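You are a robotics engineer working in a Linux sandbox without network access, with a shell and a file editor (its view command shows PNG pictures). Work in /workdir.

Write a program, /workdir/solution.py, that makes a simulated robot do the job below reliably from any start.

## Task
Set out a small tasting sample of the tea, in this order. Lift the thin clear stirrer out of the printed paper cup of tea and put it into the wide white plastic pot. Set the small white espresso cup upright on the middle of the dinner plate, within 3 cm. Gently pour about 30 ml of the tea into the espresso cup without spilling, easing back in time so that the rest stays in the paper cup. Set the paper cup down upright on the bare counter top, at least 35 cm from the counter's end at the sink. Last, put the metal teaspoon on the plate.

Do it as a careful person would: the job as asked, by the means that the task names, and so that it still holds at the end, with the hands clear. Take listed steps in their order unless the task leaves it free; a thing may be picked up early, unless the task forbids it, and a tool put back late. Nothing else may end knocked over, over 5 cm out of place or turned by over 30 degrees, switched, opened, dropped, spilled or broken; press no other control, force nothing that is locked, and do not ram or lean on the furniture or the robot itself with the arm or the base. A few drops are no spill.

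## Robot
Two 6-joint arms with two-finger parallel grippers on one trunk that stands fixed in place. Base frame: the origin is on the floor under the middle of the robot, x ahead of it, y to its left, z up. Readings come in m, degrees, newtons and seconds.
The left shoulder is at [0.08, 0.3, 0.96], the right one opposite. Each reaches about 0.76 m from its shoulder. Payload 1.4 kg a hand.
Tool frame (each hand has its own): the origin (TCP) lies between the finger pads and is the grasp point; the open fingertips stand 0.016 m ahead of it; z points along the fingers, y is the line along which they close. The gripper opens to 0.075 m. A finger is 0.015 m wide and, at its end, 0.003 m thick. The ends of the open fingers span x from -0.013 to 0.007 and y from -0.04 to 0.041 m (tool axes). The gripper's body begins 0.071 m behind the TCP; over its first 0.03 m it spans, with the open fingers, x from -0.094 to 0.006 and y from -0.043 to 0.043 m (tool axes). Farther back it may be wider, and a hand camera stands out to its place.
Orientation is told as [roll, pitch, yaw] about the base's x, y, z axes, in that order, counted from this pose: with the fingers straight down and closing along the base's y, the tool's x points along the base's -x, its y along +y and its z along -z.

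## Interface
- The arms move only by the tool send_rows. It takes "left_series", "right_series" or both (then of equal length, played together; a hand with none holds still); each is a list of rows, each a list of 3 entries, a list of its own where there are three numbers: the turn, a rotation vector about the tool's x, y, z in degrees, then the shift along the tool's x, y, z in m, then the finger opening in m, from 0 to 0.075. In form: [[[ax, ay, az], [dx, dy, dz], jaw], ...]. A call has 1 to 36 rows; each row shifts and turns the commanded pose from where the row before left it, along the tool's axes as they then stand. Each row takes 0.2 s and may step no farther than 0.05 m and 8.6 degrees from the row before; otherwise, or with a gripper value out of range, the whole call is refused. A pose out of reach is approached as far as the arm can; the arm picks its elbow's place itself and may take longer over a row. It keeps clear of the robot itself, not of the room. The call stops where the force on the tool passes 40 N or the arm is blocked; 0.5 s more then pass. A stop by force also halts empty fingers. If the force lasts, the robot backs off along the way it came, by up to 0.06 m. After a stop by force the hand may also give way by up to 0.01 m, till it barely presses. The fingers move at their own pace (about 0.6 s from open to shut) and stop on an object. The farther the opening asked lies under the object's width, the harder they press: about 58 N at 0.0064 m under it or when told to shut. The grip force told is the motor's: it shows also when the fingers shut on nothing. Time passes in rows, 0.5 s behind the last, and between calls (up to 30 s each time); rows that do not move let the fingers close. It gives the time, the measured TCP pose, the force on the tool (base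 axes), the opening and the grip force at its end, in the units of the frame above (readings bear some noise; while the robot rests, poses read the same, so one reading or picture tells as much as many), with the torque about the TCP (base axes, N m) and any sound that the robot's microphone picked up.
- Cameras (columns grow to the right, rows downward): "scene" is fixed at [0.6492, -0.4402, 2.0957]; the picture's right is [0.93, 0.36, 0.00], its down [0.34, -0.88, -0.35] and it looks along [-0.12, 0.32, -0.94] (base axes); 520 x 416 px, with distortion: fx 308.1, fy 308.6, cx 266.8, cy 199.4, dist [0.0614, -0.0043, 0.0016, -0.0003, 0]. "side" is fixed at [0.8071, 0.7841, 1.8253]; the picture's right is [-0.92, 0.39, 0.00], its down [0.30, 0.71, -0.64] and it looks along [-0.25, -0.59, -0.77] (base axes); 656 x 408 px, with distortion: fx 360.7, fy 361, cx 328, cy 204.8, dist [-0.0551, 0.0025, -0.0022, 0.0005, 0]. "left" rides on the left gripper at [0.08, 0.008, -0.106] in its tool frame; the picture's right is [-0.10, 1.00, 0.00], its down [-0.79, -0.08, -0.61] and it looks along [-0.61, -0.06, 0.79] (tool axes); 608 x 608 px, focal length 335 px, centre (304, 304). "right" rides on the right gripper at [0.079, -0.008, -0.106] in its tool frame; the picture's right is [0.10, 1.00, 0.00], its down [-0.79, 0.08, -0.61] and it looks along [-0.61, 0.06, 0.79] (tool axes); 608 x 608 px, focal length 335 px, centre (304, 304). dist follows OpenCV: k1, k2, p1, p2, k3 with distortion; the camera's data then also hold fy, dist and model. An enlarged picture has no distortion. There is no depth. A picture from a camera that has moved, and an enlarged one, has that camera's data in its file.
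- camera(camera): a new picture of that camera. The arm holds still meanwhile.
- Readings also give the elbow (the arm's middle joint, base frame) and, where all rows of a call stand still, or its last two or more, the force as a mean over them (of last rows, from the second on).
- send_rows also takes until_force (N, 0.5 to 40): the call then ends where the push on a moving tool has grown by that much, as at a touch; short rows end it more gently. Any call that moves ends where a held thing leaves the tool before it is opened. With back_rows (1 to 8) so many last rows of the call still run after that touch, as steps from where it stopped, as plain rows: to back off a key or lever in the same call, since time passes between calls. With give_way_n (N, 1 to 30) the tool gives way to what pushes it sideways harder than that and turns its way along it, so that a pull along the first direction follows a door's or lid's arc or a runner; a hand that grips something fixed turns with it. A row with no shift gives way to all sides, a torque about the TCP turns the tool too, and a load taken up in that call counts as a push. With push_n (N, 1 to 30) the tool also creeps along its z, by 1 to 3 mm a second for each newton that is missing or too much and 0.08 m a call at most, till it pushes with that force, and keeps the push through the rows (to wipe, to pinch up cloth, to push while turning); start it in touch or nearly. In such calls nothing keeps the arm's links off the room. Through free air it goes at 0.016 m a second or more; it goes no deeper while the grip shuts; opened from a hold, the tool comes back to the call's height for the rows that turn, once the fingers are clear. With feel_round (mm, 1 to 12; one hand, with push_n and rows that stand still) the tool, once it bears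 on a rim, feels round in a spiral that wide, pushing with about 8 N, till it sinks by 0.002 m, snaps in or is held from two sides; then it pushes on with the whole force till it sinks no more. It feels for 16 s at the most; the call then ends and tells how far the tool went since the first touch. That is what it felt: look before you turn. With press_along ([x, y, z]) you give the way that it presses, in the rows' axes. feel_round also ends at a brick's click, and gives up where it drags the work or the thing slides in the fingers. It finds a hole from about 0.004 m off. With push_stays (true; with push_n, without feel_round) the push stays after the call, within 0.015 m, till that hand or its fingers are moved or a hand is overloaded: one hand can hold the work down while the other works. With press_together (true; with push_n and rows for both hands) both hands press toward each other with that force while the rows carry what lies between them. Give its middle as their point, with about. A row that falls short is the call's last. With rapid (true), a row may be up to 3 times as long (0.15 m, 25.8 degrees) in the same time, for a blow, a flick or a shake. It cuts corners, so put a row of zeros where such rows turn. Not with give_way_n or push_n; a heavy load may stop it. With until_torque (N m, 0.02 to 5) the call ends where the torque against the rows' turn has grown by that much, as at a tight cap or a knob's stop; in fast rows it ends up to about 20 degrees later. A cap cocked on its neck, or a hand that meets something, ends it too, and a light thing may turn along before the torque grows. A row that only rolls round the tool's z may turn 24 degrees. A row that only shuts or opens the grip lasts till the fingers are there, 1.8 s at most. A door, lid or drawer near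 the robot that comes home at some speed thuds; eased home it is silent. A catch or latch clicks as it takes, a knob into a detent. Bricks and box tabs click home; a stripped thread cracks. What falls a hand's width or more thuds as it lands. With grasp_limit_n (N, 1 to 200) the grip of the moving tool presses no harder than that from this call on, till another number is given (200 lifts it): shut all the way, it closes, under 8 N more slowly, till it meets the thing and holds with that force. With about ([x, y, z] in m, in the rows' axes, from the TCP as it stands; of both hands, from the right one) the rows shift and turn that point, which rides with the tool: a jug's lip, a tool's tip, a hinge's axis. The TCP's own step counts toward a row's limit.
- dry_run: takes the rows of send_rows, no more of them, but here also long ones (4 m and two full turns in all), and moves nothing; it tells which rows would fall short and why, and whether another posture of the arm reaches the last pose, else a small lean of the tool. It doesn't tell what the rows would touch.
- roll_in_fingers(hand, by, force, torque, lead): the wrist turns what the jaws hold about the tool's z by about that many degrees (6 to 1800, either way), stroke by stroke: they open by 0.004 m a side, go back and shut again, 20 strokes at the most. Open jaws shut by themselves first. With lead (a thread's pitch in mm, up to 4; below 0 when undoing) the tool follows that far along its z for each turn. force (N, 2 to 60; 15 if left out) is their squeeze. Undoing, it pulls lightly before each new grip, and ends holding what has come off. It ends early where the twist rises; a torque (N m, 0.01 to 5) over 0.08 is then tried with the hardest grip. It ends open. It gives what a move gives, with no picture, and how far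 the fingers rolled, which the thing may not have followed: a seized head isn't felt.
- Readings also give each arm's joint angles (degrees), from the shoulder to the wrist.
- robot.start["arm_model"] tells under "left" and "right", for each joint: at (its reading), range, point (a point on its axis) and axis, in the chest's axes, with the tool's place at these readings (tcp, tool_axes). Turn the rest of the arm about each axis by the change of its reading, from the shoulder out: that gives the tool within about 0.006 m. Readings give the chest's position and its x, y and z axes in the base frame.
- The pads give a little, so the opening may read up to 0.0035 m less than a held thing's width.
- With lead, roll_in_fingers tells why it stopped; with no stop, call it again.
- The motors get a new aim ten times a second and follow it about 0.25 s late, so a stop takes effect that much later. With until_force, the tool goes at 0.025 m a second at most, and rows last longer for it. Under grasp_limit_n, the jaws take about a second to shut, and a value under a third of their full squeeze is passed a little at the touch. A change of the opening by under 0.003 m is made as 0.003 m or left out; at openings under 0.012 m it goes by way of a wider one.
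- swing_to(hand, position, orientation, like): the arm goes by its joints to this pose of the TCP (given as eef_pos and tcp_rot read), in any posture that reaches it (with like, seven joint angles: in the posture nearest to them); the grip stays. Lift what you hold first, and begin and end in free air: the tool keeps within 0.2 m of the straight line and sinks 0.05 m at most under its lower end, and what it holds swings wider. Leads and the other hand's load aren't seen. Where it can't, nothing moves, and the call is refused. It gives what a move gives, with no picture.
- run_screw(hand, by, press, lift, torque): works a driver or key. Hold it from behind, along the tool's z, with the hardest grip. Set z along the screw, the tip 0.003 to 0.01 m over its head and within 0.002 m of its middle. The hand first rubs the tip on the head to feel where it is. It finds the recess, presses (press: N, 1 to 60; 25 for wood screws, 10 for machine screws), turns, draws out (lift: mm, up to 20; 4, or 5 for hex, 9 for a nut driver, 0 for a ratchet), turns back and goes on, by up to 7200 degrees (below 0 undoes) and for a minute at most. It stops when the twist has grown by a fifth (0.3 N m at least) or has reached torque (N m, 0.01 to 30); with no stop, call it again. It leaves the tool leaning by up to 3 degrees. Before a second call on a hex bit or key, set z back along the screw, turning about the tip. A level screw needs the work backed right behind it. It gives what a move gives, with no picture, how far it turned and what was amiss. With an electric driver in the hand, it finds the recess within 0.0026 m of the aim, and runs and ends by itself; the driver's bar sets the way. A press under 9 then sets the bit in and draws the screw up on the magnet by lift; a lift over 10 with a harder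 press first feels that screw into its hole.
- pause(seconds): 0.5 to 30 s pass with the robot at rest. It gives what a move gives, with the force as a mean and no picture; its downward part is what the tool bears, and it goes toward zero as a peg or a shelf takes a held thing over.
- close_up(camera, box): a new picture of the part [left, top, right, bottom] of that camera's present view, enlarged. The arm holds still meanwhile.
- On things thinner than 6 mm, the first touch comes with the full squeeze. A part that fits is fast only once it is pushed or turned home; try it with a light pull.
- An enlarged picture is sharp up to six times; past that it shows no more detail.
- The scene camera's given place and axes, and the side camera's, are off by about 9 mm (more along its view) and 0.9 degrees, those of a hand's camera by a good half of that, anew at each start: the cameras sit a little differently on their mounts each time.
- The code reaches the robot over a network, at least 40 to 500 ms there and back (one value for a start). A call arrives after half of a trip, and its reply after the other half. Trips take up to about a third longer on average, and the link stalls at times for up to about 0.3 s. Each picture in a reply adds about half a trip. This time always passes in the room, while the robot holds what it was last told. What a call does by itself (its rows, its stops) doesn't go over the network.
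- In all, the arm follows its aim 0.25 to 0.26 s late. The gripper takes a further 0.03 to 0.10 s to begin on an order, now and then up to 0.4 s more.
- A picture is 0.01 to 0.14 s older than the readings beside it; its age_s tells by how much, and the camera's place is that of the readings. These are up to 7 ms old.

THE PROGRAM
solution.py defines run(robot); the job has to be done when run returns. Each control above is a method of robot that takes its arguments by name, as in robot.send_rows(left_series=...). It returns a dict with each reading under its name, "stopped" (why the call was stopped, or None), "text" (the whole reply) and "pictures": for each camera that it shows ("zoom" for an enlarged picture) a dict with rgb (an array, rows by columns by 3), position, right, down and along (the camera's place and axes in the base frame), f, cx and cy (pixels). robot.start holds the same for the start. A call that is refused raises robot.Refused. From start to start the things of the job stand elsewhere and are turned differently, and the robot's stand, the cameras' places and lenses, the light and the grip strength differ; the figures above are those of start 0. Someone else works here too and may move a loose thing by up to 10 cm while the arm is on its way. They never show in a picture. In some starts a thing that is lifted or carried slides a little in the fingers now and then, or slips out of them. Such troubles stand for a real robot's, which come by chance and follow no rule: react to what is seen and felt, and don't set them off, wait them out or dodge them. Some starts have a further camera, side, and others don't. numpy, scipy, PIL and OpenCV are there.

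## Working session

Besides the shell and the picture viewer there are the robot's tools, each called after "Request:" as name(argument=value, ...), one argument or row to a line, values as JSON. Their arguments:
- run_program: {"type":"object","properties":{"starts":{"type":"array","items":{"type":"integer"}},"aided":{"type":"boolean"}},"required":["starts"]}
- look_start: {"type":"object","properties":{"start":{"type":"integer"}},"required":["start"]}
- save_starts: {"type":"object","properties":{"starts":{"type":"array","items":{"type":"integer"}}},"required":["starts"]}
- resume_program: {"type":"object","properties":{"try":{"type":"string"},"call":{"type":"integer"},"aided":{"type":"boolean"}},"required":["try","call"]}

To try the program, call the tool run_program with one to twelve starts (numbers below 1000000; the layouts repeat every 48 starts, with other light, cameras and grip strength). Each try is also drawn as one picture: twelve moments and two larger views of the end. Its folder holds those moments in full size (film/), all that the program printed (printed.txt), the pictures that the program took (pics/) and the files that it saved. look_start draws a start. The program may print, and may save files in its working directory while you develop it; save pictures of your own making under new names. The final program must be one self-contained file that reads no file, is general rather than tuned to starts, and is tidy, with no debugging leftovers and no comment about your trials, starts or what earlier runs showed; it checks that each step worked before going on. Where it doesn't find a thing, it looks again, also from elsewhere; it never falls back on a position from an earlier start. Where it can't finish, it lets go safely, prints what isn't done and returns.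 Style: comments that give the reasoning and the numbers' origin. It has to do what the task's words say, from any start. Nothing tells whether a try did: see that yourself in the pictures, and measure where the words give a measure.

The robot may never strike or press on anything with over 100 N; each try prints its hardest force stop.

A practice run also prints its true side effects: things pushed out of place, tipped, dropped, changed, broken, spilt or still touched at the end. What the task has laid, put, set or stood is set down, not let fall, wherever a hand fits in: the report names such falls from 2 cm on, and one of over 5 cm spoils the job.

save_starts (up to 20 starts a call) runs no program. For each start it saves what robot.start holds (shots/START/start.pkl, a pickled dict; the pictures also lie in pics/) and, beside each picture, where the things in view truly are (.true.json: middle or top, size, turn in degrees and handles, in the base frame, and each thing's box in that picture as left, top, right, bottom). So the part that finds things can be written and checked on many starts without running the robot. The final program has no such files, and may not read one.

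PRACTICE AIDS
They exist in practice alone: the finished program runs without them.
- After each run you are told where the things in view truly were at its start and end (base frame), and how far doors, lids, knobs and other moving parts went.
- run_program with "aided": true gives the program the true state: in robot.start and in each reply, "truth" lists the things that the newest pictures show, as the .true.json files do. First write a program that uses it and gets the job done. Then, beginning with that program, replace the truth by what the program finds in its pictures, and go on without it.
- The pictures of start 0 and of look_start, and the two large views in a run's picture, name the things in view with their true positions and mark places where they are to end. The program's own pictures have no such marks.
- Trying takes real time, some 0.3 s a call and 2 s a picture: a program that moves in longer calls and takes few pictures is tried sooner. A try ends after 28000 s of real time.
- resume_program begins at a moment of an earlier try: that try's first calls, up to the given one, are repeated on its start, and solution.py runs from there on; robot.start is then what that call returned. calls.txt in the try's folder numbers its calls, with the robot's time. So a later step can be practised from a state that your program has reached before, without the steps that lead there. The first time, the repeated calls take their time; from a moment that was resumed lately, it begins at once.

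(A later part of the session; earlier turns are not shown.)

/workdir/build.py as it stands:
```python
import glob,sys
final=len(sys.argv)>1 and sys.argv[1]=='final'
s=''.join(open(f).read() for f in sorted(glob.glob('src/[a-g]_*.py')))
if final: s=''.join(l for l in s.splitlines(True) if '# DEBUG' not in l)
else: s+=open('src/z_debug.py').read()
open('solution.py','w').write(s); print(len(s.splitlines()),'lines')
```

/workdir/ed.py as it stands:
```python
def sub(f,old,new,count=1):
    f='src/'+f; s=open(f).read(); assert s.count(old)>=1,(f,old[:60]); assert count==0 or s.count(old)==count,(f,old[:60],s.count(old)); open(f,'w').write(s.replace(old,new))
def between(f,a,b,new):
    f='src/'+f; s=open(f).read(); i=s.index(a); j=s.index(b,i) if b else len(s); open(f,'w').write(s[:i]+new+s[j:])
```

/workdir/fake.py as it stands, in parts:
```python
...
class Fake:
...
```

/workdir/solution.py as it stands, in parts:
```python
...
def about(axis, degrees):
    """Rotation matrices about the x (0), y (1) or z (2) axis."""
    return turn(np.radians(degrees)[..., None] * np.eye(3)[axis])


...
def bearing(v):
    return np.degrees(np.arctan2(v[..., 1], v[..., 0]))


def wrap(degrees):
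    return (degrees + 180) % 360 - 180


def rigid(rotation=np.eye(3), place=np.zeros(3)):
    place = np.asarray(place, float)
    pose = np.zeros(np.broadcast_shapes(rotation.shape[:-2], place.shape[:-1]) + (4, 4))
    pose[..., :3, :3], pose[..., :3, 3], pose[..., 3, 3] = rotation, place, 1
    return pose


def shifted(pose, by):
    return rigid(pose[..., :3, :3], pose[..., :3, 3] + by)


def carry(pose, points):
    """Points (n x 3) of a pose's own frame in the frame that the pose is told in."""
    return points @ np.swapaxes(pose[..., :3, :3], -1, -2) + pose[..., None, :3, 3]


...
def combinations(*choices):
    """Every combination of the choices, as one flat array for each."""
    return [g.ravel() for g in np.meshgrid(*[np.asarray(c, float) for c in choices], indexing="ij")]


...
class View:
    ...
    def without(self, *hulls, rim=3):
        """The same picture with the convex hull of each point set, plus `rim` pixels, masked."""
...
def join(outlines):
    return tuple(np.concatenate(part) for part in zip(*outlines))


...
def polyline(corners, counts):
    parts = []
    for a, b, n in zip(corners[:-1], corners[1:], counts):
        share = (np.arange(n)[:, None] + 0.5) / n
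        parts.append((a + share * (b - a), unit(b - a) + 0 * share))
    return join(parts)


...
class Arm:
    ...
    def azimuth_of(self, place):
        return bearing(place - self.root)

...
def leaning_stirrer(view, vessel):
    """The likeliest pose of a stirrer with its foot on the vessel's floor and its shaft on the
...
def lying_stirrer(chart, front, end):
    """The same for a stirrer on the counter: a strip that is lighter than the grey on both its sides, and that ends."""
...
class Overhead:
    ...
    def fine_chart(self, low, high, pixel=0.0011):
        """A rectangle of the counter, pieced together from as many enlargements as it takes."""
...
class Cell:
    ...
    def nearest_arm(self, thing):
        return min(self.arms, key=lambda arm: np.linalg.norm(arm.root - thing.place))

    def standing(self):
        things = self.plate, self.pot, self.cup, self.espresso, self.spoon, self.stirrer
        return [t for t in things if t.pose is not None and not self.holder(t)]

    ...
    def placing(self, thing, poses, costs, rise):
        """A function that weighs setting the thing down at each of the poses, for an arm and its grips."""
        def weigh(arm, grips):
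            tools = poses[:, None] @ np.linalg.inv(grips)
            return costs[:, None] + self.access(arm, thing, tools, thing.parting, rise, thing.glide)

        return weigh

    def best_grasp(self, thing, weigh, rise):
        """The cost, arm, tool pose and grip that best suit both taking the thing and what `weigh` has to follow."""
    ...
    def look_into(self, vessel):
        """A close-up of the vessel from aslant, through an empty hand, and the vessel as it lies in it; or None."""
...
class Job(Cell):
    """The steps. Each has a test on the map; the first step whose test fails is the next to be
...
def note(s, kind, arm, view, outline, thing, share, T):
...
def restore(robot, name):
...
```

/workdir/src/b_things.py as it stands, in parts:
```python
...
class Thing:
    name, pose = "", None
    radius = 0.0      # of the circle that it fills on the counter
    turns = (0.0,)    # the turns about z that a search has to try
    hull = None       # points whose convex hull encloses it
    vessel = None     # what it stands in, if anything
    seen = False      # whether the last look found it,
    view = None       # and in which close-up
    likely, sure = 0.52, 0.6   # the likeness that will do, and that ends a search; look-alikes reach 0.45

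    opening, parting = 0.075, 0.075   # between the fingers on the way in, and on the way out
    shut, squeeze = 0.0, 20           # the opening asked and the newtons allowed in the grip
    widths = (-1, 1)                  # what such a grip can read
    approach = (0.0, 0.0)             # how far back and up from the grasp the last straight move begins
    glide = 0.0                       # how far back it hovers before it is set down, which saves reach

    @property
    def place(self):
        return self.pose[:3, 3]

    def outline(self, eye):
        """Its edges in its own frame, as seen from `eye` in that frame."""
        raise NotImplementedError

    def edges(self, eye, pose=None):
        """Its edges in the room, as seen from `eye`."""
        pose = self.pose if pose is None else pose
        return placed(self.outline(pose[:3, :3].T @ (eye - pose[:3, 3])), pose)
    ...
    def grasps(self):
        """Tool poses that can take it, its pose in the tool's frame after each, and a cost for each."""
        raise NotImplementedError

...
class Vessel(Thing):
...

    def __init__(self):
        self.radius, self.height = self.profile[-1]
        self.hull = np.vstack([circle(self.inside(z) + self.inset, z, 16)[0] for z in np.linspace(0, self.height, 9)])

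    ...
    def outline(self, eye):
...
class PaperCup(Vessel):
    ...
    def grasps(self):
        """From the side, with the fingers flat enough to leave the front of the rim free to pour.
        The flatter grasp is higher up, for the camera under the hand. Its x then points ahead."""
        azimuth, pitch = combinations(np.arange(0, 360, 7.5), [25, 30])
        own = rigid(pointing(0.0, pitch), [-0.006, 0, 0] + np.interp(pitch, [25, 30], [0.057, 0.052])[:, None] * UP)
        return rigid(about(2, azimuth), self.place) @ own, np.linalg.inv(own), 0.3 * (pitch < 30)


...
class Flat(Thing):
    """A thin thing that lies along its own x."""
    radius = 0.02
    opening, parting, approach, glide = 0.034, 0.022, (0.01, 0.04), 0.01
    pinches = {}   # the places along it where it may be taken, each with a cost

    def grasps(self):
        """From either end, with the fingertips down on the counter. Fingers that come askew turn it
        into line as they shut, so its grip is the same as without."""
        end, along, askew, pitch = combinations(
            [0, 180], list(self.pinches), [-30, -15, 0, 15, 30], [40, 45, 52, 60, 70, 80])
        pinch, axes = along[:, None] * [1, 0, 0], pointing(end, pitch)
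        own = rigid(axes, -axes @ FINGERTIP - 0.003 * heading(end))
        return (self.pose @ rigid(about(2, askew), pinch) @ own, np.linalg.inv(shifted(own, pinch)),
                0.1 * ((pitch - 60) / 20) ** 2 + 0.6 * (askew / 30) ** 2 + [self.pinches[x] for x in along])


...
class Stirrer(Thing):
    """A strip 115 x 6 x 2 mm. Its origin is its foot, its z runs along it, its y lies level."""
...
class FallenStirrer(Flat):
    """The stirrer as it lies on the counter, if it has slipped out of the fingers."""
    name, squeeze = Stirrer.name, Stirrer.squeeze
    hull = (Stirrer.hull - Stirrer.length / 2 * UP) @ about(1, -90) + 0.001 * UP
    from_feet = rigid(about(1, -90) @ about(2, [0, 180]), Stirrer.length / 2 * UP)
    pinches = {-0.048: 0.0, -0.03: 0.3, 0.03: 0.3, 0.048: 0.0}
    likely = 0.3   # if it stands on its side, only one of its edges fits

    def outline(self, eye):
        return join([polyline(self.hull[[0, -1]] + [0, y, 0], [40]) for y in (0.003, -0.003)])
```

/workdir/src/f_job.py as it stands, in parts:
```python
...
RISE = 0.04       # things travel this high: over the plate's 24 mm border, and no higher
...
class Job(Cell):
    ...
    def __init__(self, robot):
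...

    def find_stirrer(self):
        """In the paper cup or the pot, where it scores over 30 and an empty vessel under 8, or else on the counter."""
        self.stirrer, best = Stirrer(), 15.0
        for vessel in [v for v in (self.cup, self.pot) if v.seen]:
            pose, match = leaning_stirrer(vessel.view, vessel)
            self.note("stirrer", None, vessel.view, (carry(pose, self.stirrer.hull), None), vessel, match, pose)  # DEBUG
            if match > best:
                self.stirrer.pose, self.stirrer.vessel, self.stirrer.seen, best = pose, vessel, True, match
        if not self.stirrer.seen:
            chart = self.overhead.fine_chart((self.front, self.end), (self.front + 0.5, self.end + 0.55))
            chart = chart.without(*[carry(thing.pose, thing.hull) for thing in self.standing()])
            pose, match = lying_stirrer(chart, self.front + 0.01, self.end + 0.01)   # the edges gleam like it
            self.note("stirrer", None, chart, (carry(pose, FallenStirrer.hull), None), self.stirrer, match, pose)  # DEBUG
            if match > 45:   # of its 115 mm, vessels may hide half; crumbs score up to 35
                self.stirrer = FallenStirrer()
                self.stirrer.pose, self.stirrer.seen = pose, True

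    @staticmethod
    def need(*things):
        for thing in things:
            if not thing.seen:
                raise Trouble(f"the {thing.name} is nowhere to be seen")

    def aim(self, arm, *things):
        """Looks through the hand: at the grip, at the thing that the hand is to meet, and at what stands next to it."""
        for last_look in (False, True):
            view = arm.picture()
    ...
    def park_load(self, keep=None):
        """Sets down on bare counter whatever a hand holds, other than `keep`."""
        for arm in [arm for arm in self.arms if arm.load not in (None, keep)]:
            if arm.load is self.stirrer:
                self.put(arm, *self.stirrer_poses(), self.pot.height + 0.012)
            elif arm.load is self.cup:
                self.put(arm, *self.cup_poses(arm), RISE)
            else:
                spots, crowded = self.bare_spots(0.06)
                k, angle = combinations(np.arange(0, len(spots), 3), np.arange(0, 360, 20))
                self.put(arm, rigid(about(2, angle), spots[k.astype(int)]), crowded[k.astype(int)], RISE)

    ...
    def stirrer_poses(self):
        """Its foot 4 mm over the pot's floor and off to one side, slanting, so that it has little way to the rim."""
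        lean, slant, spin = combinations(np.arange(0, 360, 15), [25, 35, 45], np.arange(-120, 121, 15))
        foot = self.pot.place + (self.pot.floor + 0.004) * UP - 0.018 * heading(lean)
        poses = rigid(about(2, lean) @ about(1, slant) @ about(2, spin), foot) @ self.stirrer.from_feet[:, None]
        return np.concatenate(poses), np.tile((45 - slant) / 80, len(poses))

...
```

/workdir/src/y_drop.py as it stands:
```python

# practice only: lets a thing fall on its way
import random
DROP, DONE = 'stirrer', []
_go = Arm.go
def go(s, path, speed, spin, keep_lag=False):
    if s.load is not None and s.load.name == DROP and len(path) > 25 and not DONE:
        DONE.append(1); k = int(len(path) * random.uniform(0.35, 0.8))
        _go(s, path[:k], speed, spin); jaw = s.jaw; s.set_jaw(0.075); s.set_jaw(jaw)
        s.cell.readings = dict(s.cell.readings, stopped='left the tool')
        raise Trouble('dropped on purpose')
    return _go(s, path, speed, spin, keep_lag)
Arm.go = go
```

View /workdir/pics/m.jpg

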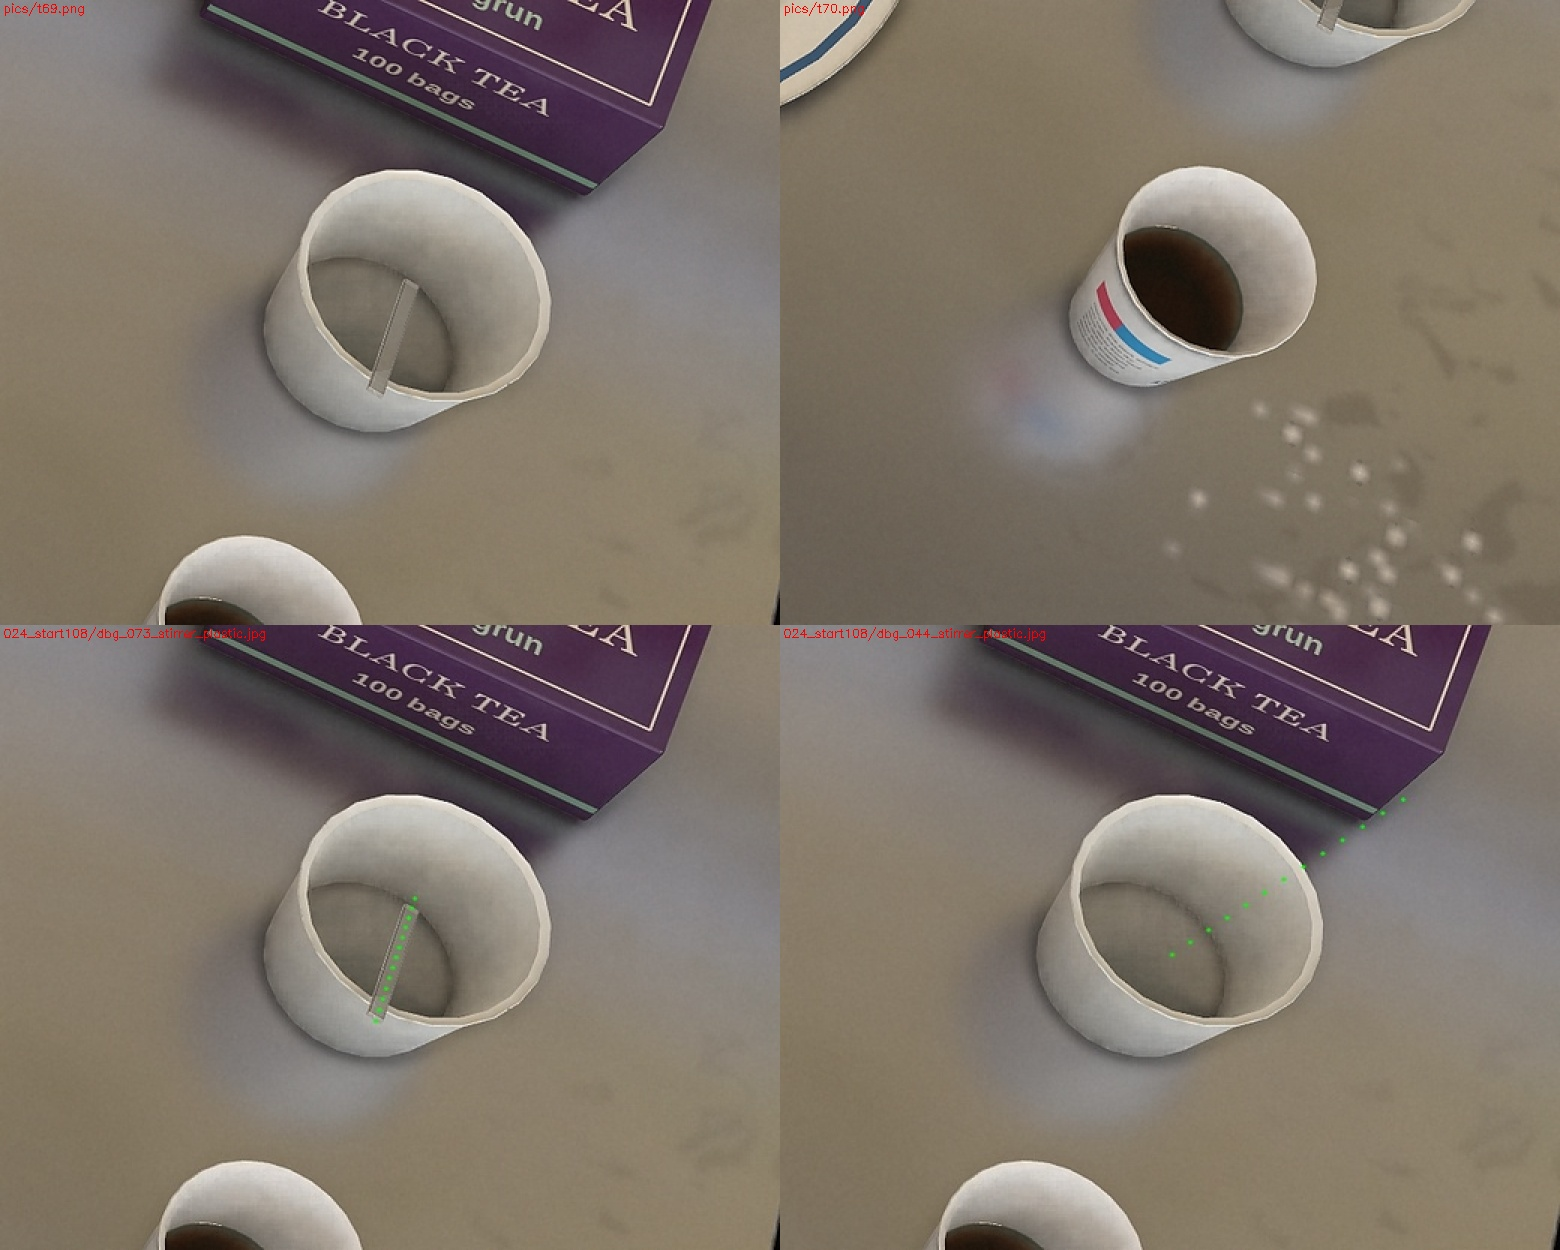

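```bash
cd /workdir && python - <<'E'
from ed import *
between('f_job.py','    def find_stirrer(self):','    @staticmethod\n    def need','''    def find_stirrer(self):
        """In the paper cup or the pot, else on the counter, else in those two as a hand sees them from aslant."""
        vessels = [vessel for vessel in (self.cup, self.pot) if vessel.seen]
        self.stirrer = (self.stirrer_in({vessel: vessel for vessel in vessels}) or self.stirrer_on_counter()
                        or self.stirrer_in({vessel: self.look_into(vessel) for vessel in vessels}) or Stirrer())

    def stirrer_in(self, looks):
        """An empty vessel scores under 8. Once the stirrer has been seen in the pot, it stays there."""
        best, found = 15.0, None
        for vessel, seen in looks.items():
            pose, match = leaning_stirrer(seen.view, seen) if seen else (None, 0)
            if seen: self.note("stirrer", None, seen.view, (carry(pose, Stirrer.hull), None), vessel, match, pose)  # DEBUG
            if match > best or seen and self.stirrer.vessel is vessel is self.pot:
                best, found = match, Stirrer(shifted(pose, vessel.place - seen.place), vessel)
        return found

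    def stirrer_on_counter(self):
        """Of its 115 mm the vessels may hide half; crumbs score up to 35, and the counter's edges gleam like it."""
        chart = self.overhead.fine_chart((self.front, self.end), (self.front + 0.5, self.end + 0.55))
        chart = chart.without(*[carry(t.pose, t.hull) for t in self.standing() if t is not self.stirrer])
        pose, match = lying_stirrer(chart, self.front + 0.01, self.end + 0.01)
        self.note("stirrer", None, chart, (carry(pose, FallenStirrer.hull), None), self.stirrer, match, pose)  # DEBUG
        return FallenStirrer(pose) if match > 45 else None

''')
sub('b_things.py','''    name, pose = "", None
''','''    name = ""
''')
sub('b_things.py','''    vessel = None     # what it stands in, if anything
    seen = False      # whether the last look found it,
    view = None       # and in which close-up
''','')
sub('b_things.py','''    @property
    def place(self):
        return self.pose[:3, 3]
''','''    def __init__(self, pose=None, vessel=None):
        self.pose = pose
        self.vessel = vessel           # what it stands in, if anything
        self.seen = pose is not None   # whether the last look found it,
        self.view = None               # and in which close-up

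    @property
    def place(self):
        return self.pose[:3, 3]
''')
sub('b_things.py','''    def __init__(self):
        self.radius, self.height''','''    def __init__(self):
        super().__init__()
        self.radius, self.height''')
sub('b_things.py','''    pinches = {}   # the places along it where it may be taken, each with a cost
''','''    pinches = {}                   # the places along it where it may be taken, each with a cost
    skews = (-30, -15, 0, 15, 30)   # by how much the fingers may come askew
''')
sub('b_things.py','''combinations(
            [0, 180], list(self.pinches), [-30, -15, 0, 15, 30], [40, 45, 52, 60, 70, 80])''','''combinations([0, 180], list(self.pinches), self.skews, [40, 45, 52, 60, 70, 80])''')
E
python build.py; cat > t.py <<'E'
import solution as S, fake, glob, numpy as np, time
from solution import *
print=S._print
for k in ('vessel','view','pose'): setattr(Thing,k,None)
Thing.seen=False
P={100:(.664,-.218,27),101:(.519,-.578,66),103:(.537,-.482,148),105:(.681,-.484,115),108:(.439,-.402,57),115:(.672,-.16,101),118:(.61,-.533,34),119:(.589,-.497,141)}
cases=[(f'runs/023_start{st}/state_drop.pkl',rigid(about(2,p[2]),[*p[:2],.85])) for st,p in P.items()]
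cases+=[(sorted(glob.glob(f'runs/024_start{st}/state_*.pkl'))[1],None) for st in (100,101,103,105,108,118)]
for f,pose in cases:
    j=S.restore(fake.Fake(0),f); t=j.stirrer=FallenStirrer(pose if pose is not None else j.stirrer.pose); res=[]
    for sk,op in ((30,.034),(45,.04),(60,.05),(75,.06)):
        t.skews=np.arange(-sk,sk+1,15); t.opening=op
        cost,arm,tool,grip=j.best_grasp(t,j.placing(t,*j.stirrer_poses(),j.pot.height+.012),RISE)
        res.append(round(cost,1))
    tools,_,_=t.grasps()
    print(f[5:17],t.place[:2].round(2),'r %.2f'%np.linalg.norm((t.place-j.nearest_arm(t).root)[:2]),'rel',wrap(2*(bearing(t.pose[:3,0])-j.nearest_arm(t).azimuth_of(t.place))).round()/2,res)
E
python t.py
```

```text
1996 lines
023_start100 [ 0.66 -0.22] r 0.61 rel 19.5 [np.float64(1.4), np.float64(1.4), np.float64(1.4), np.float64(1.4)]
023_start101 [ 0.52 -0.58] r 0.54 rel -83.0 [np.float64(3.2), np.float64(2.3), np.float64(2.3), np.float64(2.3)]
023_start103 [ 0.54 -0.48] r 0.51 rel -11.0 [np.float64(0.3), np.float64(0.3), np.float64(0.3), np.float64(0.3)]
023_start105 [ 0.68 -0.48] r 0.65 rel -48.5 [np.float64(1.6), np.float64(1.6), np.float64(1.6), np.float64(1.6)]
023_start108 [ 0.44 -0.4 ] r 0.39 rel 72.0 [np.float64(1.1), np.float64(1.1), np.float64(1.1), np.float64(1.1)]
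023_start115 [ 0.67 -0.16] r 0.63 rel 88.0 [inf, inf, inf, np.float64(6.2)]
023_start118 [ 0.61 -0.53] r 0.60 rel 57.0 [np.float64(1.5), np.float64(1.5), np.float64(1.5), np.float64(1.5)]
023_start119 [ 0.59 -0.5 ] r 0.56 rel -18.5 [inf, np.float64(3.9), np.float64(4.6), np.float64(6.1)]
024_start100 [ 0.65 -0.25] r 0.59 rel 62.5 [inf, inf, np.float64(4.9), np.float64(6.6)]
024_start101 [ 0.57 -0.58] r 0.58 rel -43.0 [np.float64(2.2), np.float64(2.2), np.float64(2.2), np.float64(2.2)]
024_start103 [ 0.56 -0.48] r 0.54 rel -19.0 [np.float64(1.1), np.float64(1.1), np.float64(1.1), np.float64(1.1)]
024_start105 [ 0.66 -0.44] r 0.62 rel -88.0 [inf, inf, np.float64(4.6), np.float64(4.6)]
024_start108 [ 0.53 -0.28] r 0.47 rel 29.0 [np.float64(0.9), np.float64(0.9), np.float64(0.9), np.float64(1.0)]
024_start118 [ 0.63 -0.43] r 0.59 rel 66.5 [inf, inf, inf, np.float64(6.7)]
```

```bash
cd /workdir && python - <<'E'
from ed import *
sub('b_things.py','''    likely = 0.3   # if it stands''','''    skews, opening = np.arange(-75, 76, 15), 0.052   # it may lie crosswise where the hand can only point outward
    likely = 0.3   # if it stands''')
E
python build.py && cat src/y_drop.py >> solution.py && cat >> solution.py <<'E'
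def stop(s): print('end of test'); raise SystemExit
Job.move_espresso = stop
E
python -c "import solution"
```

```text
1997 lines
```

Request:
run_program(
  starts=[100,105,108,115,118,119],
  aided=true,
)

```text
start 100: the program ran to its end; ended at 113 s after 78 calls; force stops 0; side effects: none; picture: runs/025_start100/film.png
truly, at the start (base frame, m): drink stirrer middle [0.659, -0.105, 0.907], turned -92.0 degrees; deli pot middle [0.785, -0.22, 0.881], turned 73.0 degrees; espresso cup middle [0.469, 0.066, 0.878], turned 108.0 degrees; dinner plate middle [0.769, 0.191, 0.862], turned 104.0 degrees; paper cup middle [0.65, -0.098, 0.894], turned -90.0 degrees; cooled counter top top [0.81, 0.95, 0.85], turned -90.0 degrees; teaspoon middle [0.441, -0.24, 0.857], turned 59.0 degrees; cooled counter defrost button middle [0.422, -0.141, 0.678], slid to -0.0 (shut 0.0, open 0.004); cooled counter standby button middle [0.422, -0.141, 0.663], slid to -0.0 (shut 0.0, open 0.004); ham pack middle [0.53, 0.55, 0.855], turned -90.0 degrees; deep steel pan middle [0.692, -0.518, 0.94], turned -1.0 degrees
truly, at the end (base frame, m): drink stirrer middle [0.77, -0.222, 0.891], turned 74.0 degrees; deli pot middle [0.785, -0.22, 0.881], turned 73.0 degrees; espresso cup middle [0.469, 0.066, 0.878], turned 108.0 degrees; dinner plate middle [0.769, 0.191, 0.862], turned 104.0 degrees; paper cup middle [0.649, -0.098, 0.894], turned -88.0 degrees; cooled counter top top [0.81, 0.95, 0.85], turned -90.0 degrees; teaspoon middle [0.441, -0.24, 0.857], turned 59.0 degrees; ham pack middle [0.53, 0.55, 0.855], turned -90.0 degrees
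truly, parts that move: cooled counter defrost button slides from 0 (shut) to 4 (open) mm: -0 at the start, -0 to -0 on the way, -0 at the end; cooled counter standby button slides from 0 (shut) to 4 (open) mm: -0 at the start, -0 to -0 on the way, -0 at the end
While trying to put the stirrer into the pot: dropped on purpose.
end of test

start 105: the program ran to its end; ended at 348 s after 230 calls; force stops 0; side effects: none; picture: runs/025_start105/film.png
truly, at the start (base frame, m): drink stirrer middle [0.559, -0.455, 0.907], turned -92.0 degrees; deli pot middle [0.735, -0.478, 0.881], turned 175.0 degrees; espresso cup middle [0.403, -0.206, 0.878], turned -171.0 degrees; dinner plate middle [0.63, -0.185, 0.862], turned -67.0 degrees; paper cup middle [0.55, -0.448, 0.894], turned -90.0 degrees; cooled counter top top [0.71, 0.6, 0.85], turned -90.0 degrees; teaspoon middle [0.55, -0.566, 0.857], turned -118.0 degrees; ham pack middle [0.43, 0.2, 0.855], turned -90.0 degrees; cooled counter defrost button middle [0.322, -0.491, 0.678], slid to -0.0 (shut 0.0, open 0.004); mince portion middle [0.66, 0.32, 0.889], turned 56.0 degrees; cooled counter standby button middle [0.322, -0.491, 0.663], slid to -0.0 (shut 0.0, open 0.004); mince portion middle [0.66, 0.42, 0.889], turned 67.0 degrees; prep board middle [0.71, 0.42, 0.859], turned -88.0 degrees; mince portion middle [0.66, 0.52, 0.889], turned -174.0 degrees; mince portion middle [0.76, 0.42, 0.889], turned -101.0 degrees; mince portion middle [0.76, 0.52, 0.889], turned 175.0 degrees
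truly, at the end (base frame, m): drink stirrer middle [0.793, -0.487, 0.851], turned 157.0 degrees; deli pot middle [0.738, -0.514, 0.881], turned -175.0 degrees; espresso cup middle [0.403, -0.206, 0.878], turned -171.0 degrees; dinner plate middle [0.63, -0.185, 0.862], turned -67.0 degrees; paper cup middle [0.55, -0.448, 0.894], turned -90.0 degrees; cooled counter top top [0.71, 0.6, 0.85], turned -90.0 degrees; teaspoon middle [0.55, -0.566, 0.857], turned -118.0 degrees
truly, parts that move: cooled counter defrost button slides from 0 (shut) to 4 (open) mm: -0 at the start, -0 to -0 on the way, -0 at the end; cooled counter standby button slides from 0 (shut) to 4 (open) mm: -0 at the start, -0 to -0 on the way, -0 at the end
While trying to put the stirrer into the pot: dropped on purpose.
While trying to put the stirrer into the pot: the fingers have missed the stirrer.
While trying to put the stirrer into the pot: the fingers have missed the stirrer.
While trying to put the stirrer into the pot: the fingers have missed the stirrer.
While trying to put the stirrer into the pot: the fingers have missed the stirrer.
While trying to put the stirrer into the pot: the stirrer is nowhere to be seen.
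While trying to put the stirrer into the pot: the stirrer is nowhere to be seen.
Giving up: eight attempts to put the stirrer into the pot have failed.
Not done: put the stirrer into the pot.
Not done: set the espresso cup on the plate.
Not done: pour the sample.
Not done: set the paper cup down.
Not done: put the teaspoon on the plate.

start 108: the program ran to its end; ended at 130 s after 93 calls; force stops 1, the hardest at 40 N; side effects: none; picture: runs/025_start108/film.png
truly, at the start (base frame, m): drink stirrer middle [0.559, -0.405, 0.907], turned -92.0 degrees; deli pot middle [0.711, -0.426, 0.881], turned -29.0 degrees; espresso cup middle [0.426, -0.224, 0.878], turned -60.0 degrees; dinner plate middle [0.652, -0.159, 0.862], turned 93.0 degrees; paper cup middle [0.55, -0.398, 0.894], turned -90.0 degrees; cooled counter top top [0.71, 0.65, 0.85], turned -90.0 degrees; teaspoon middle [0.376, -0.497, 0.857], turned -75.0 degrees; ham pack middle [0.43, 0.25, 0.855], turned -90.0 degrees; mince portion middle [0.66, 0.37, 0.889], turned 56.0 degrees; cooled counter defrost button middle [0.322, -0.441, 0.678], slid to -0.0 (shut 0.0, open 0.004); cooled counter standby button middle [0.322, -0.441, 0.663], slid to -0.0 (shut 0.0, open 0.004); mince portion middle [0.66, 0.47, 0.889], turned 67.0 degrees; prep board middle [0.71, 0.47, 0.859], turned -88.0 degrees; mince portion middle [0.66, 0.57, 0.889], turned -174.0 degrees; mince portion middle [0.76, 0.47, 0.889], turned -101.0 degrees; deep steel pan middle [0.592, -0.818, 0.94], turned -1.0 degrees
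truly, at the end (base frame, m): drink stirrer middle [0.698, -0.427, 0.892], turned 36.0 degrees; deli pot middle [0.711, -0.426, 0.881], turned -29.0 degrees; espresso cup middle [0.426, -0.224, 0.878], turned -60.0 degrees; dinner plate middle [0.652, -0.159, 0.862], turned 93.0 degrees; paper cup middle [0.55, -0.398, 0.894], turned -90.0 degrees; cooled counter top top [0.71, 0.65, 0.85], turned -90.0 degrees; teaspoon middle [0.376, -0.497, 0.857], turned -75.0 degrees
truly, parts that move: cooled counter defrost button slides from 0 (shut) to 4 (open) mm: -0 at the start, -0 to -0 on the way, -0 at the end; cooled counter standby button slides from 0 (shut) to 4 (open) mm: -0 at the start, -0 to -0 on the way, -0 at the end; burger press ram slides from 0 (shut) to 97 (open) mm: -0 at the start, -0 to -0 on the way, -0 at the end
While trying to put the stirrer into the pot: dropped on purpose.
While trying to put the stirrer into the pot: the fingers have missed the stirrer.
end of test

start 115: the program ran to its end; ended at 121 s after 81 calls; force stops 0; side effects: none; picture: runs/025_start115/film.png
truly, at the start (base frame, m): drink stirrer middle [0.609, -0.055, 0.907], turned -92.0 degrees; deli pot middle [0.792, -0.178, 0.881], turned 83.0 degrees; espresso cup middle [0.482, 0.146, 0.878], turned -148.0 degrees; dinner plate middle [0.739, 0.239, 0.862], turned -32.0 degrees; paper cup middle [0.6, -0.048, 0.894], turned -90.0 degrees; cooled counter top top [0.76, 1.0, 0.85], turned -90.0 degrees; teaspoon middle [0.484, -0.131, 0.857], turned -131.0 degrees; cooled counter defrost button middle [0.372, -0.091, 0.678], slid to -0.0 (shut 0.0, open 0.004); ham pack middle [0.48, 0.6, 0.855], turned -90.0 degrees; cooled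 counter standby button middle [0.372, -0.091, 0.663], slid to -0.0 (shut 0.0, open 0.004); deep steel pan middle [0.642, -0.468, 0.94], turned -1.0 degrees
truly, at the end (base frame, m): drink stirrer middle [0.783, -0.188, 0.892], turned 45.0 degrees; deli pot middle [0.792, -0.178, 0.881], turned 83.0 degrees; espresso cup middle [0.482, 0.146, 0.878], turned -148.0 degrees; dinner plate middle [0.739, 0.239, 0.862], turned -32.0 degrees; paper cup middle [0.6, -0.048, 0.894], turned -89.0 degrees; cooled counter top top [0.76, 1.0, 0.85], turned -90.0 degrees; teaspoon middle [0.484, -0.131, 0.857], turned -131.0 degrees; ham pack middle [0.48, 0.6, 0.855], turned -90.0 degrees
truly, parts that move: cooled counter defrost button slides from 0 (shut) to 4 (open) mm: -0 at the start, -0 to -0 on the way, -0 at the end; cooled counter standby button slides from 0 (shut) to 4 (open) mm: -0 at the start, -0 to -0 on the way, -0 at the end
While trying to put the stirrer into the pot: dropped on purpose.
end of test

start 118: the program ran to its end; ended at 341 s after 232 calls; force stops 0; side effects: none; picture: runs/025_start118/film.png
truly, at the start (base frame, m): deli pot middle [0.657, -0.658, 0.881], turned -95.0 degrees; espresso cup middle [0.406, -0.259, 0.878], turned -6.0 degrees; dinner plate middle [0.702, -0.286, 0.862], turned 9.0 degrees; paper cup middle [0.55, -0.498, 0.894], turned -90.0 degrees; cooled counter top top [0.71, 0.55, 0.85], turned -90.0 degrees; teaspoon middle [0.384, -0.572, 0.857], turned -6.0 degrees; ham pack middle [0.43, 0.15, 0.855], turned -90.0 degrees; cooled counter defrost button middle [0.322, -0.541, 0.678], slid to -0.0 (shut 0.0, open 0.004); mince portion middle [0.66, 0.27, 0.889], turned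 56.0 degrees; cooled counter standby button middle [0.322, -0.541, 0.663], slid to -0.0 (shut 0.0, open 0.004); mince portion middle [0.66, 0.37, 0.889], turned 67.0 degrees; mince portion middle [0.66, 0.47, 0.889], turned -174.0 degrees; prep board middle [0.71, 0.37, 0.859], turned -88.0 degrees; mince portion middle [0.76, 0.37, 0.889], turned -101.0 degrees; mince portion middle [0.76, 0.47, 0.889], turned 175.0 degrees
truly, at the end (base frame, m): drink stirrer middle [0.521, -0.671, 0.851], turned -63.0 degrees; deli pot middle [0.657, -0.658, 0.881], turned -95.0 degrees; espresso cup middle [0.406, -0.259, 0.878], turned -6.0 degrees; dinner plate middle [0.702, -0.286, 0.862], turned 9.0 degrees; paper cup middle [0.55, -0.498, 0.894], turned -90.0 degrees; cooled counter top top [0.71, 0.55, 0.85], turned -90.0 degrees; teaspoon middle [0.384, -0.572, 0.857], turned -6.0 degrees
truly, parts that move: cooled counter defrost button slides from 0 (shut) to 4 (open) mm: -0 at the start, -0 to -0 on the way, -0 at the end; cooled counter standby button slides from 0 (shut) to 4 (open) mm: -0 at the start, -0 to -0 on the way, -0 at the end
While trying to put the stirrer into the pot: dropped on purpose.
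While trying to put the stirrer into the pot: the stirrer is no longer where it was.
While trying to put the stirrer into the pot: the fingers have missed the stirrer.
While trying to put the stirrer into the pot: the stirrer is no longer where it was.
Giving up: eight attempts to put the stirrer into the pot have failed.
Not done: put the stirrer into the pot.
Not done: set the espresso cup on the plate.
Not done: pour the sample.
Not done: set the paper cup down.
Not done: put the teaspoon on the plate.

start 119: the program ran to its end; ended at 95 s after 76 calls; force stops 0; side effects: none; picture: runs/025_start119/film.png
truly, at the start (base frame, m): deli pot middle [0.667, -0.469, 0.881], turned -126.0 degrees; espresso cup middle [0.395, -0.194, 0.878], turned -69.0 degrees; dinner plate middle [0.739, -0.148, 0.862], turned -75.0 degrees; paper cup middle [0.55, -0.398, 0.894], turned -90.0 degrees; cooled counter top top [0.71, 0.65, 0.85], turned -90.0 degrees; teaspoon middle [0.379, -0.563, 0.857], turned -8.0 degrees; ham pack middle [0.43, 0.25, 0.855], turned -90.0 degrees; cooled counter defrost button middle [0.322, -0.441, 0.678], slid to -0.0 (shut 0.0, open 0.004); mince portion middle [0.66, 0.37, 0.889], turned 56.0 degrees; cooled counter standby button middle [0.322, -0.441, 0.663], slid to -0.0 (shut 0.0, open 0.004); mince portion middle [0.66, 0.47, 0.889], turned 67.0 degrees; prep board middle [0.71, 0.47, 0.859], turned -88.0 degrees; mince portion middle [0.66, 0.57, 0.889], turned -174.0 degrees; mince portion middle [0.76, 0.47, 0.889], turned -101.0 degrees; deep steel pan middle [0.592, -0.818, 0.94], turned -1.0 degrees
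truly, at the end (base frame, m): drink stirrer middle [0.66, -0.458, 0.89], turned -148.0 degrees; deli pot middle [0.667, -0.469, 0.881], turned -126.0 degrees; espresso cup middle [0.395, -0.194, 0.878], turned -69.0 degrees; dinner plate middle [0.739, -0.148, 0.862], turned -75.0 degrees; paper cup middle [0.547, -0.399, 0.894], turned -91.0 degrees; cooled counter top top [0.71, 0.65, 0.85], turned -90.0 degrees; teaspoon middle [0.379, -0.563, 0.857], turned -8.0 degrees
truly, parts that move: cooled counter defrost button slides from 0 (shut) to 4 (open) mm: -0 at the start, -0 to -0 on the way, -0 at the end; cooled counter standby button slides from 0 (shut) to 4 (open) mm: -0 at the start, -0 to -0 on the way, -0 at the end
While trying to put the stirrer into the pot: dropped on purpose.
end of test
```

```bash
cd /workdir && for s in 108 118 105; do echo == $s; awk '/dropped on/{p=1} p' runs/025_start$s/trace.txt | grep -v "examine\|peak\|  map\|in paper" | grep -B3 -A1 "While\|stopped" | cut -c1-260 | head -34; done;  grep "plan\|stirrer in [sp][tl]\|sight stirrer" runs/025_start118/trace.txt | cut -c1-120 | tail -n 32
```

```text
== 108
While trying to put the stirrer into the pot: dropped on purpose.
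37 t=52.8 r 1 [ 0.5264 -0.3971  1.0671] [30.3, -54.7, -70.5] F [0.3, -0.8, 0.0] w 0.0251 0.0 
--
54 t=73.7 r 8 [ 0.4793 -0.2908  0.8708] [3.7, -44.6, -21.5] F [-1.1, -0.1, 1.0] w 0.0511 0.1  miss [3. 1. 5.]
55 t=75.0 r 3 [ 0.4816 -0.2908  0.8681] [4.0, -45.0, -21.7] F [0.8, 0.7, 1.3] w 0.0511 0.1  miss [2. 0. 1.]
56 t=76.2 r 3 [ 0.4832 -0.2906  0.8673] [4.4, -45.6, -22.0] F [-0.4, 0.7, 3.0] w 0.0511 0.1  miss [2. 0. 3.]
57 t=79.8 r 1 [ 0.4867 -0.2939  0.8701] [4.2, -47.0, -22.5] F [0.5, 0.0, -0.1] w 0.0027 0.0 stops so far: 1, the hardest at 40 N stopped in row 1 (right hand): the force on the tool passed its limit at 40 N (the readings are from after the stop); the commanded
While trying to put the stirrer into the pot: the fingers have missed the stirrer.
58 t=80.9 r 1 [ 0.4858 -0.2939  0.8694] [4.2, -46.7, -22.5] F [-0.2, 0.6, -0.3] w 0.0217 0.0 stops so far: 1, the hardest at 40 N 
== 118
While trying to put the stirrer into the pot: dropped on purpose.
38 t=57.0 r 1 [ 0.5227 -0.5835  1.0771] [80.1, -47.8, -108.3] F [-0.5, 1.2, 1.3] w 0.025 0.0 
--
112 t=169.7 r 13 [ 0.4751 -0.5719  0.946 ] [-1.8, -32.4, 5.5] F [-2.3, 1.4, -0.6] w 0.0524 0.1  miss [ 4. -1.  9.]
  113 sight stirrer FAIL {'stirrer': 0.28, 'dinner': 0.73, 'plastic': 0.6, 'paper': 0.89} z 1.1 change [ 2.1 -1.1  0.9] [-0.3 -0.2  0.1] off [-6. 44. -3.]
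  115 sight stirrer FAIL {'stirrer': 0.29, 'dinner': 0.75, 'plastic': 0.78, 'paper': 0.88} z 0.5 change [ 2.  -0.7  0.6] [-0.1  0.   0.1] off [-7. 45. -3.]
While trying to put the stirrer into the pot: the stirrer is no longer where it was.
116 t=173.5 r 3 [ 0.4673 -0.5748  0.9789] [-3.0, -33.4, 6.4] F [-4.4, 5.4, -4.2] w 0.0524 0.0  miss [ 2. -2.  9.]
--
135 t=200.1 r 3 [ 0.5271 -0.5686  0.8687] [-2.3, -32.7, 5.5] F [6.4, -7.3, 4.9] w 0.051 0.4  miss [ 1. -0.  2.]
136 t=201.5 r 3 [ 0.527  -0.5687  0.8682] [-2.5, -32.8, 5.6] F [-1.1, -0.1, 3.4] w 0.0512 0.6  miss [-0. -0.  4.]
137 t=205.4 r 1 [ 0.5294 -0.5682  0.8675] [-2.5, -33.3, 5.4] F [-0.5, -0.1, 3.6] w 0.0 1.4 
While trying to put the stirrer into the pot: the fingers have missed the stirrer.
138 t=206.5 r 1 [ 0.5311 -0.5714  0.8681] [-3.4, -33.7, 5.7] F [3.0, -2.2, 4.8] w 0.0221 0.2 
--
216 t=328.7 r 13 [ 0.4135 -0.6557  0.9724] [-2.5, -46.4, 9.7] F [-5.2, 8.6, -2.8] w 0.051 0.1  miss [ 4. -2.  6.]
  217 sight stirrer FAIL {'stirrer': 0.23, 'dinner': 0.51, 'plastic': 0.75, 'paper': 0.91} z 1.1 change [2.  2.  1.8] [-0.  -0.2  0.2] off [-5. 46. -4.]
  219 sight stirrer FAIL {'stirrer': 0.22, 'dinner': 0.5, 'plastic': 0.75, 'paper': 0.9} z 0.7 change [2.2 2.6 1.9] [-0.1 -0.2  0.1] off [-5. 47. -3.]
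While trying to put the stirrer into the pot: the stirrer is no longer where it was.
220 t=332.4 r 3 [ 0.4066 -0.6603  0.976 ] [-4.7, -46.9, 11.7] F [4.3, -7.7, 2.5] w 0.051 0.0  miss [ 3. -3.  6.]
== 105
While trying to put the stirrer into the pot: dropped on purpose.
36 t=55.0 r 1 [ 0.5948 -0.4578  1.0877] [23.6, -60.4, -63.4] F [-0.2, 0.1, 0.6] w 0.0248 0.0 
--
56 t=80.7 r 3 [ 0.6518 -0.515   0.867 ] [1.0, -46.8, -8.8] F [-0.1, -1.3, 2.8] w 0.0533 0.0  miss [ 2. -1. -1.]
57 t=82.0 r 3 [ 0.654  -0.5151  0.8674] [0.8, -47.5, -8.7] F [-0.3, -1.7, 1.7] w 0.0536 0.0  miss [ 2. -0.  4.]
58 t=86.0 r 1 [ 0.6572 -0.5151  0.8688] [0.6, -48.5, -8.4] F [-2.7, 1.1, 0.9] w 0.0 0.1 
While trying to put the stirrer into the pot: the fingers have missed the stirrer.
59 t=87.1 r 1 [ 0.6566 -0.5148  0.8678] [0.7, -48.2, -8.5] F [-4.9, 2.0, 0.7] w 0.022 0.1 
--
83 t=117.3 r 3 [ 0.6681 -0.5255  0.8743] [-0.4, -52.0, -9.5] F [-0.6, -0.1, 2.3] w 0.0536 0.0  miss [ 2. -2.  1.]
84 t=118.6 r 3 [ 0.6701 -0.5258  0.8717] [-0.7, -52.7, -9.4] F [-0.4, -1.3, 1.3] w 0.0536 0.1  miss [ 2. -0.  1.]
85 t=122.5 r 1 [ 0.6708 -0.5255  0.8681] [-1.3, -52.8, -9.0] F [-0.1, -0.3, 2.4] w 0.0 0.0 
While trying to put the stirrer into the pot: the fingers have missed the stirrer.
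86 t=123.6 r 1 [ 0.6707 -0.5248  0.8679] [-0.8, -52.7, -9.1] F [-4.0, 0.2, 0.9] w 0.022 0.0 
--
108 t=153.7 r 3 [ 0.651  -0.5169  0.8689] [1.0, -46.8, -6.4] F [1.8, -0.9, 1.8] w 0.0508 0.2  miss [ 3. -1.  1.]
109 t=155.0 r 3 [ 0.6539 -0.5187  0.8687] [0.3, -47.8, -6.0] F [0.3, 0.1, 1.8] w 0.0508 0.0  miss [ 3. -2.  4.]
110 t=158.8 r 1 [ 0.6563 -0.5186  0.8697] [0.3, -48.4, -5.9] F [-5.1, 1.0, 1.9] w 0.0007 0.0 
While trying to put the stirrer into the pot: the fingers have missed the stirrer.
111 t=159.8 r 1 [ 0.6563 -0.5186  0.8695] [0.3, -48.4, -5.9] F [-6.3, 2.6, 1.3] w 0.022 0.1 
--
132 t=188.5 r 3 [ 0.6561 -0.5108  0.8677] [1.1, -46.4, -3.8] F [1.5, -1.6, 1.7] w 0.0536 0.1  miss [ 1. -0. -1.]
133 t=189.8 r 3 [ 0.6586 -0.5116  0.8669] [0.7, -47.2, -3.6] F [-3.2, 0.4, 2.0] w 0.0536 0.1  miss [ 3. -1.  3.]
134 t=193.9 r 1 [ 0.6642 -0.5124  0.8686] [0.1, -48.7, -3.1] F [3.5, -0.5, 1.5] w 0.0 0.1 
While trying to put the stirrer into the pot: the fingers have missed the stirrer.
135 t=195.2 r 1 [ 0.6631 -0.5125  0.8676] [0.3, -48.4, -3.3] F [-1.5, 0.7, 1.0] w 0.022 0.2 
--
  191 sight dinner plate ok {'dinner': 0.96, 'plastic': 0.97, 'paper': 0.83} z 0.7 change [ 0.8  0.5 -1.3] [0.1 0.2 0.2] off [-5.  2.  5.]
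193 t=288.1 r 22 [ 0.1743 -0.6089  1.0851] [1.2, -25.0, -70.5] F [1.5, -1.4, 2.1] w 0.0749 0.0  miss [1. 1. 5.]
  193 stirrer in plastic pot 0.42 lean 99.0 51.0
While trying to put the stirrer into the pot: the stirrer is nowhere to be seen.
  199 stirrer in plastic pot 8.83 lean -20.0 26.0
--
  209 sight dinner plate ok {'dinner': 0.97, 'plastic': 0.99, 'paper': 0.86} z 0.5 change [ 0.2  0.4 -1.1] [0.1 0.1 0.1] off [-5.  2.  5.]
  81 stirrer in stirrer 112.13 lean 0.0 0.0
  plan stirrer right 2.32 az 6.0 pitch 60.0
  83 sight stirrer ok {'stirrer': 0.37, 'dinner': 0.76, 'plastic': 0.84, 'paper': 0.87} z 0.5 change [ 1.1 -0.2  0.5] [-
  85 sight stirrer ok {'stirrer': 0.35, 'plastic': 0.78, 'paper': 0.92} z 1.0 change [-1.6  0.6 -0.4] [ 0.1 -0.  -0.2] o
  107 stirrer in plastic pot 4.01 lean 22.0 50.0
  111 stirrer in stirrer 109.27 lean 0.0 0.0
  plan stirrer right 2.4 az 6.0 pitch 60.0
  113 sight stirrer FAIL {'stirrer': 0.28, 'dinner': 0.73, 'plastic': 0.6, 'paper': 0.89} z 1.1 change [ 2.1 -1.1  0.9] 
  115 sight stirrer FAIL {'stirrer': 0.29, 'dinner': 0.75, 'plastic': 0.78, 'paper': 0.88} z 0.5 change [ 2.  -0.7  0.6]
  123 stirrer in plastic pot 4.01 lean 20.0 52.0
  127 stirrer in stirrer 108.65 lean 0.0 0.0
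  plan stirrer right 2.4 az 6.0 pitch 60.0
  129 sight stirrer ok {'stirrer': 0.3, 'dinner': 0.81, 'plastic': 0.64, 'paper': 0.89} z 0.5 change [ 2.5 -0.9  0.6] [-
  131 sight stirrer ok {'stirrer': 0.51, 'plastic': 0.74, 'paper': 0.89} z 1.8 change [-3.2  1.6 -0.8] [ 0.3  0.1 -0.5] 
  148 stirrer in plastic pot 3.97 lean 22.0 50.0
  152 stirrer in stirrer 102.69 lean 0.0 0.0
  plan stirrer right 2.62 az 9.0 pitch 45.0
  154 sight stirrer ok {'stirrer': 0.5, 'dinner': 0.55, 'plastic': 0.82, 'paper': 0.87} z 1.7 change [ 4.5 -0.3  1.4] [-
  156 sight stirrer ok {'stirrer': 0.54, 'dinner': 0.61, 'plastic': 0.92, 'paper': 0.93} z 0.8 change [ 0.4 -0.  -0. ] [
  177 stirrer in plastic pot 3.65 lean 22.0 51.0
  181 stirrer in stirrer 102.85 lean 0.0 0.0
  plan stirrer right 1.73 az 5.0 pitch 45.0
  183 sight stirrer FAIL {'stirrer': 0.28, 'dinner': 0.59, 'plastic': 0.8, 'paper': 0.92} z 1.5 change [2.4 1.7 2.2] [ 0
  185 sight stirrer ok {'stirrer': 0.31, 'dinner': 0.59, 'plastic': 0.78, 'paper': 0.92} z 0.8 change [2.7 2.  2.1] [ 0.
  187 sight stirrer ok {'stirrer': 0.3, 'dinner': 0.56, 'plastic': 0.74, 'paper': 0.9} z 0.4 change [-0.9  0.1  0.4] [-0
  211 stirrer in plastic pot 4.51 lean 23.0 50.0
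  215 stirrer in stirrer 91.89 lean 0.0 0.0
  plan stirrer right 1.45 az 9.0 pitch 45.0
  217 sight stirrer FAIL {'stirrer': 0.23, 'dinner': 0.51, 'plastic': 0.75, 'paper': 0.91} z 1.1 change [2.  2.  1.8] [-
  219 sight stirrer FAIL {'stirrer': 0.22, 'dinner': 0.5, 'plastic': 0.75, 'paper': 0.9} z 0.7 change [2.2 2.6 1.9] [-0.
  227 stirrer in plastic pot 4.42 lean 22.0 52.0
  231 stirrer in stirrer 91.88 lean 0.0 0.0
```

```bash
cd /workdir && python - <<'E'
from ed import *
between('b_things.py','    skews, opening = np.arange(-75','    def outline(self, eye):\n        return join([polyline(self.hull','''    skews, opening = np.arange(-45, 46, 15), 0.04   # it may lie crosswise where the hand can only point outward
    likely = 0.2   # it is faint, and if it stands on its side, only one of its edges fits

''')
E
sed -i "s/^DROP, DONE = .*/DROP, DONE = random.choice(['espresso cup', 'paper cup']), []/; s/random.uniform(0.35, 0.8))/random.choice([0.07, random.uniform(0.1, 0.9)]))/" src/y_drop.py
python build.py && cat src/y_drop.py >> solution.py && python -c "import solution" && tail -n 12 solution.py
```

```text
1997 lines
# practice only: lets a thing fall on its way
import random
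DROP, DONE = random.choice(['espresso cup', 'paper cup']), []
_go = Arm.go
def go(s, path, speed, spin, keep_lag=False):
    if s.load is not None and s.load.name == DROP and len(path) > 25 and not DONE:
        DONE.append(1); k = int(len(path) * random.choice([0.07, random.uniform(0.1, 0.9)]))
        _go(s, path[:k], speed, spin); jaw = s.jaw; s.set_jaw(0.075); s.set_jaw(jaw)
        s.cell.readings = dict(s.cell.readings, stopped='left the tool')
        raise Trouble('dropped on purpose')
    return _go(s, path, speed, spin, keep_lag)
Arm.go = go
```

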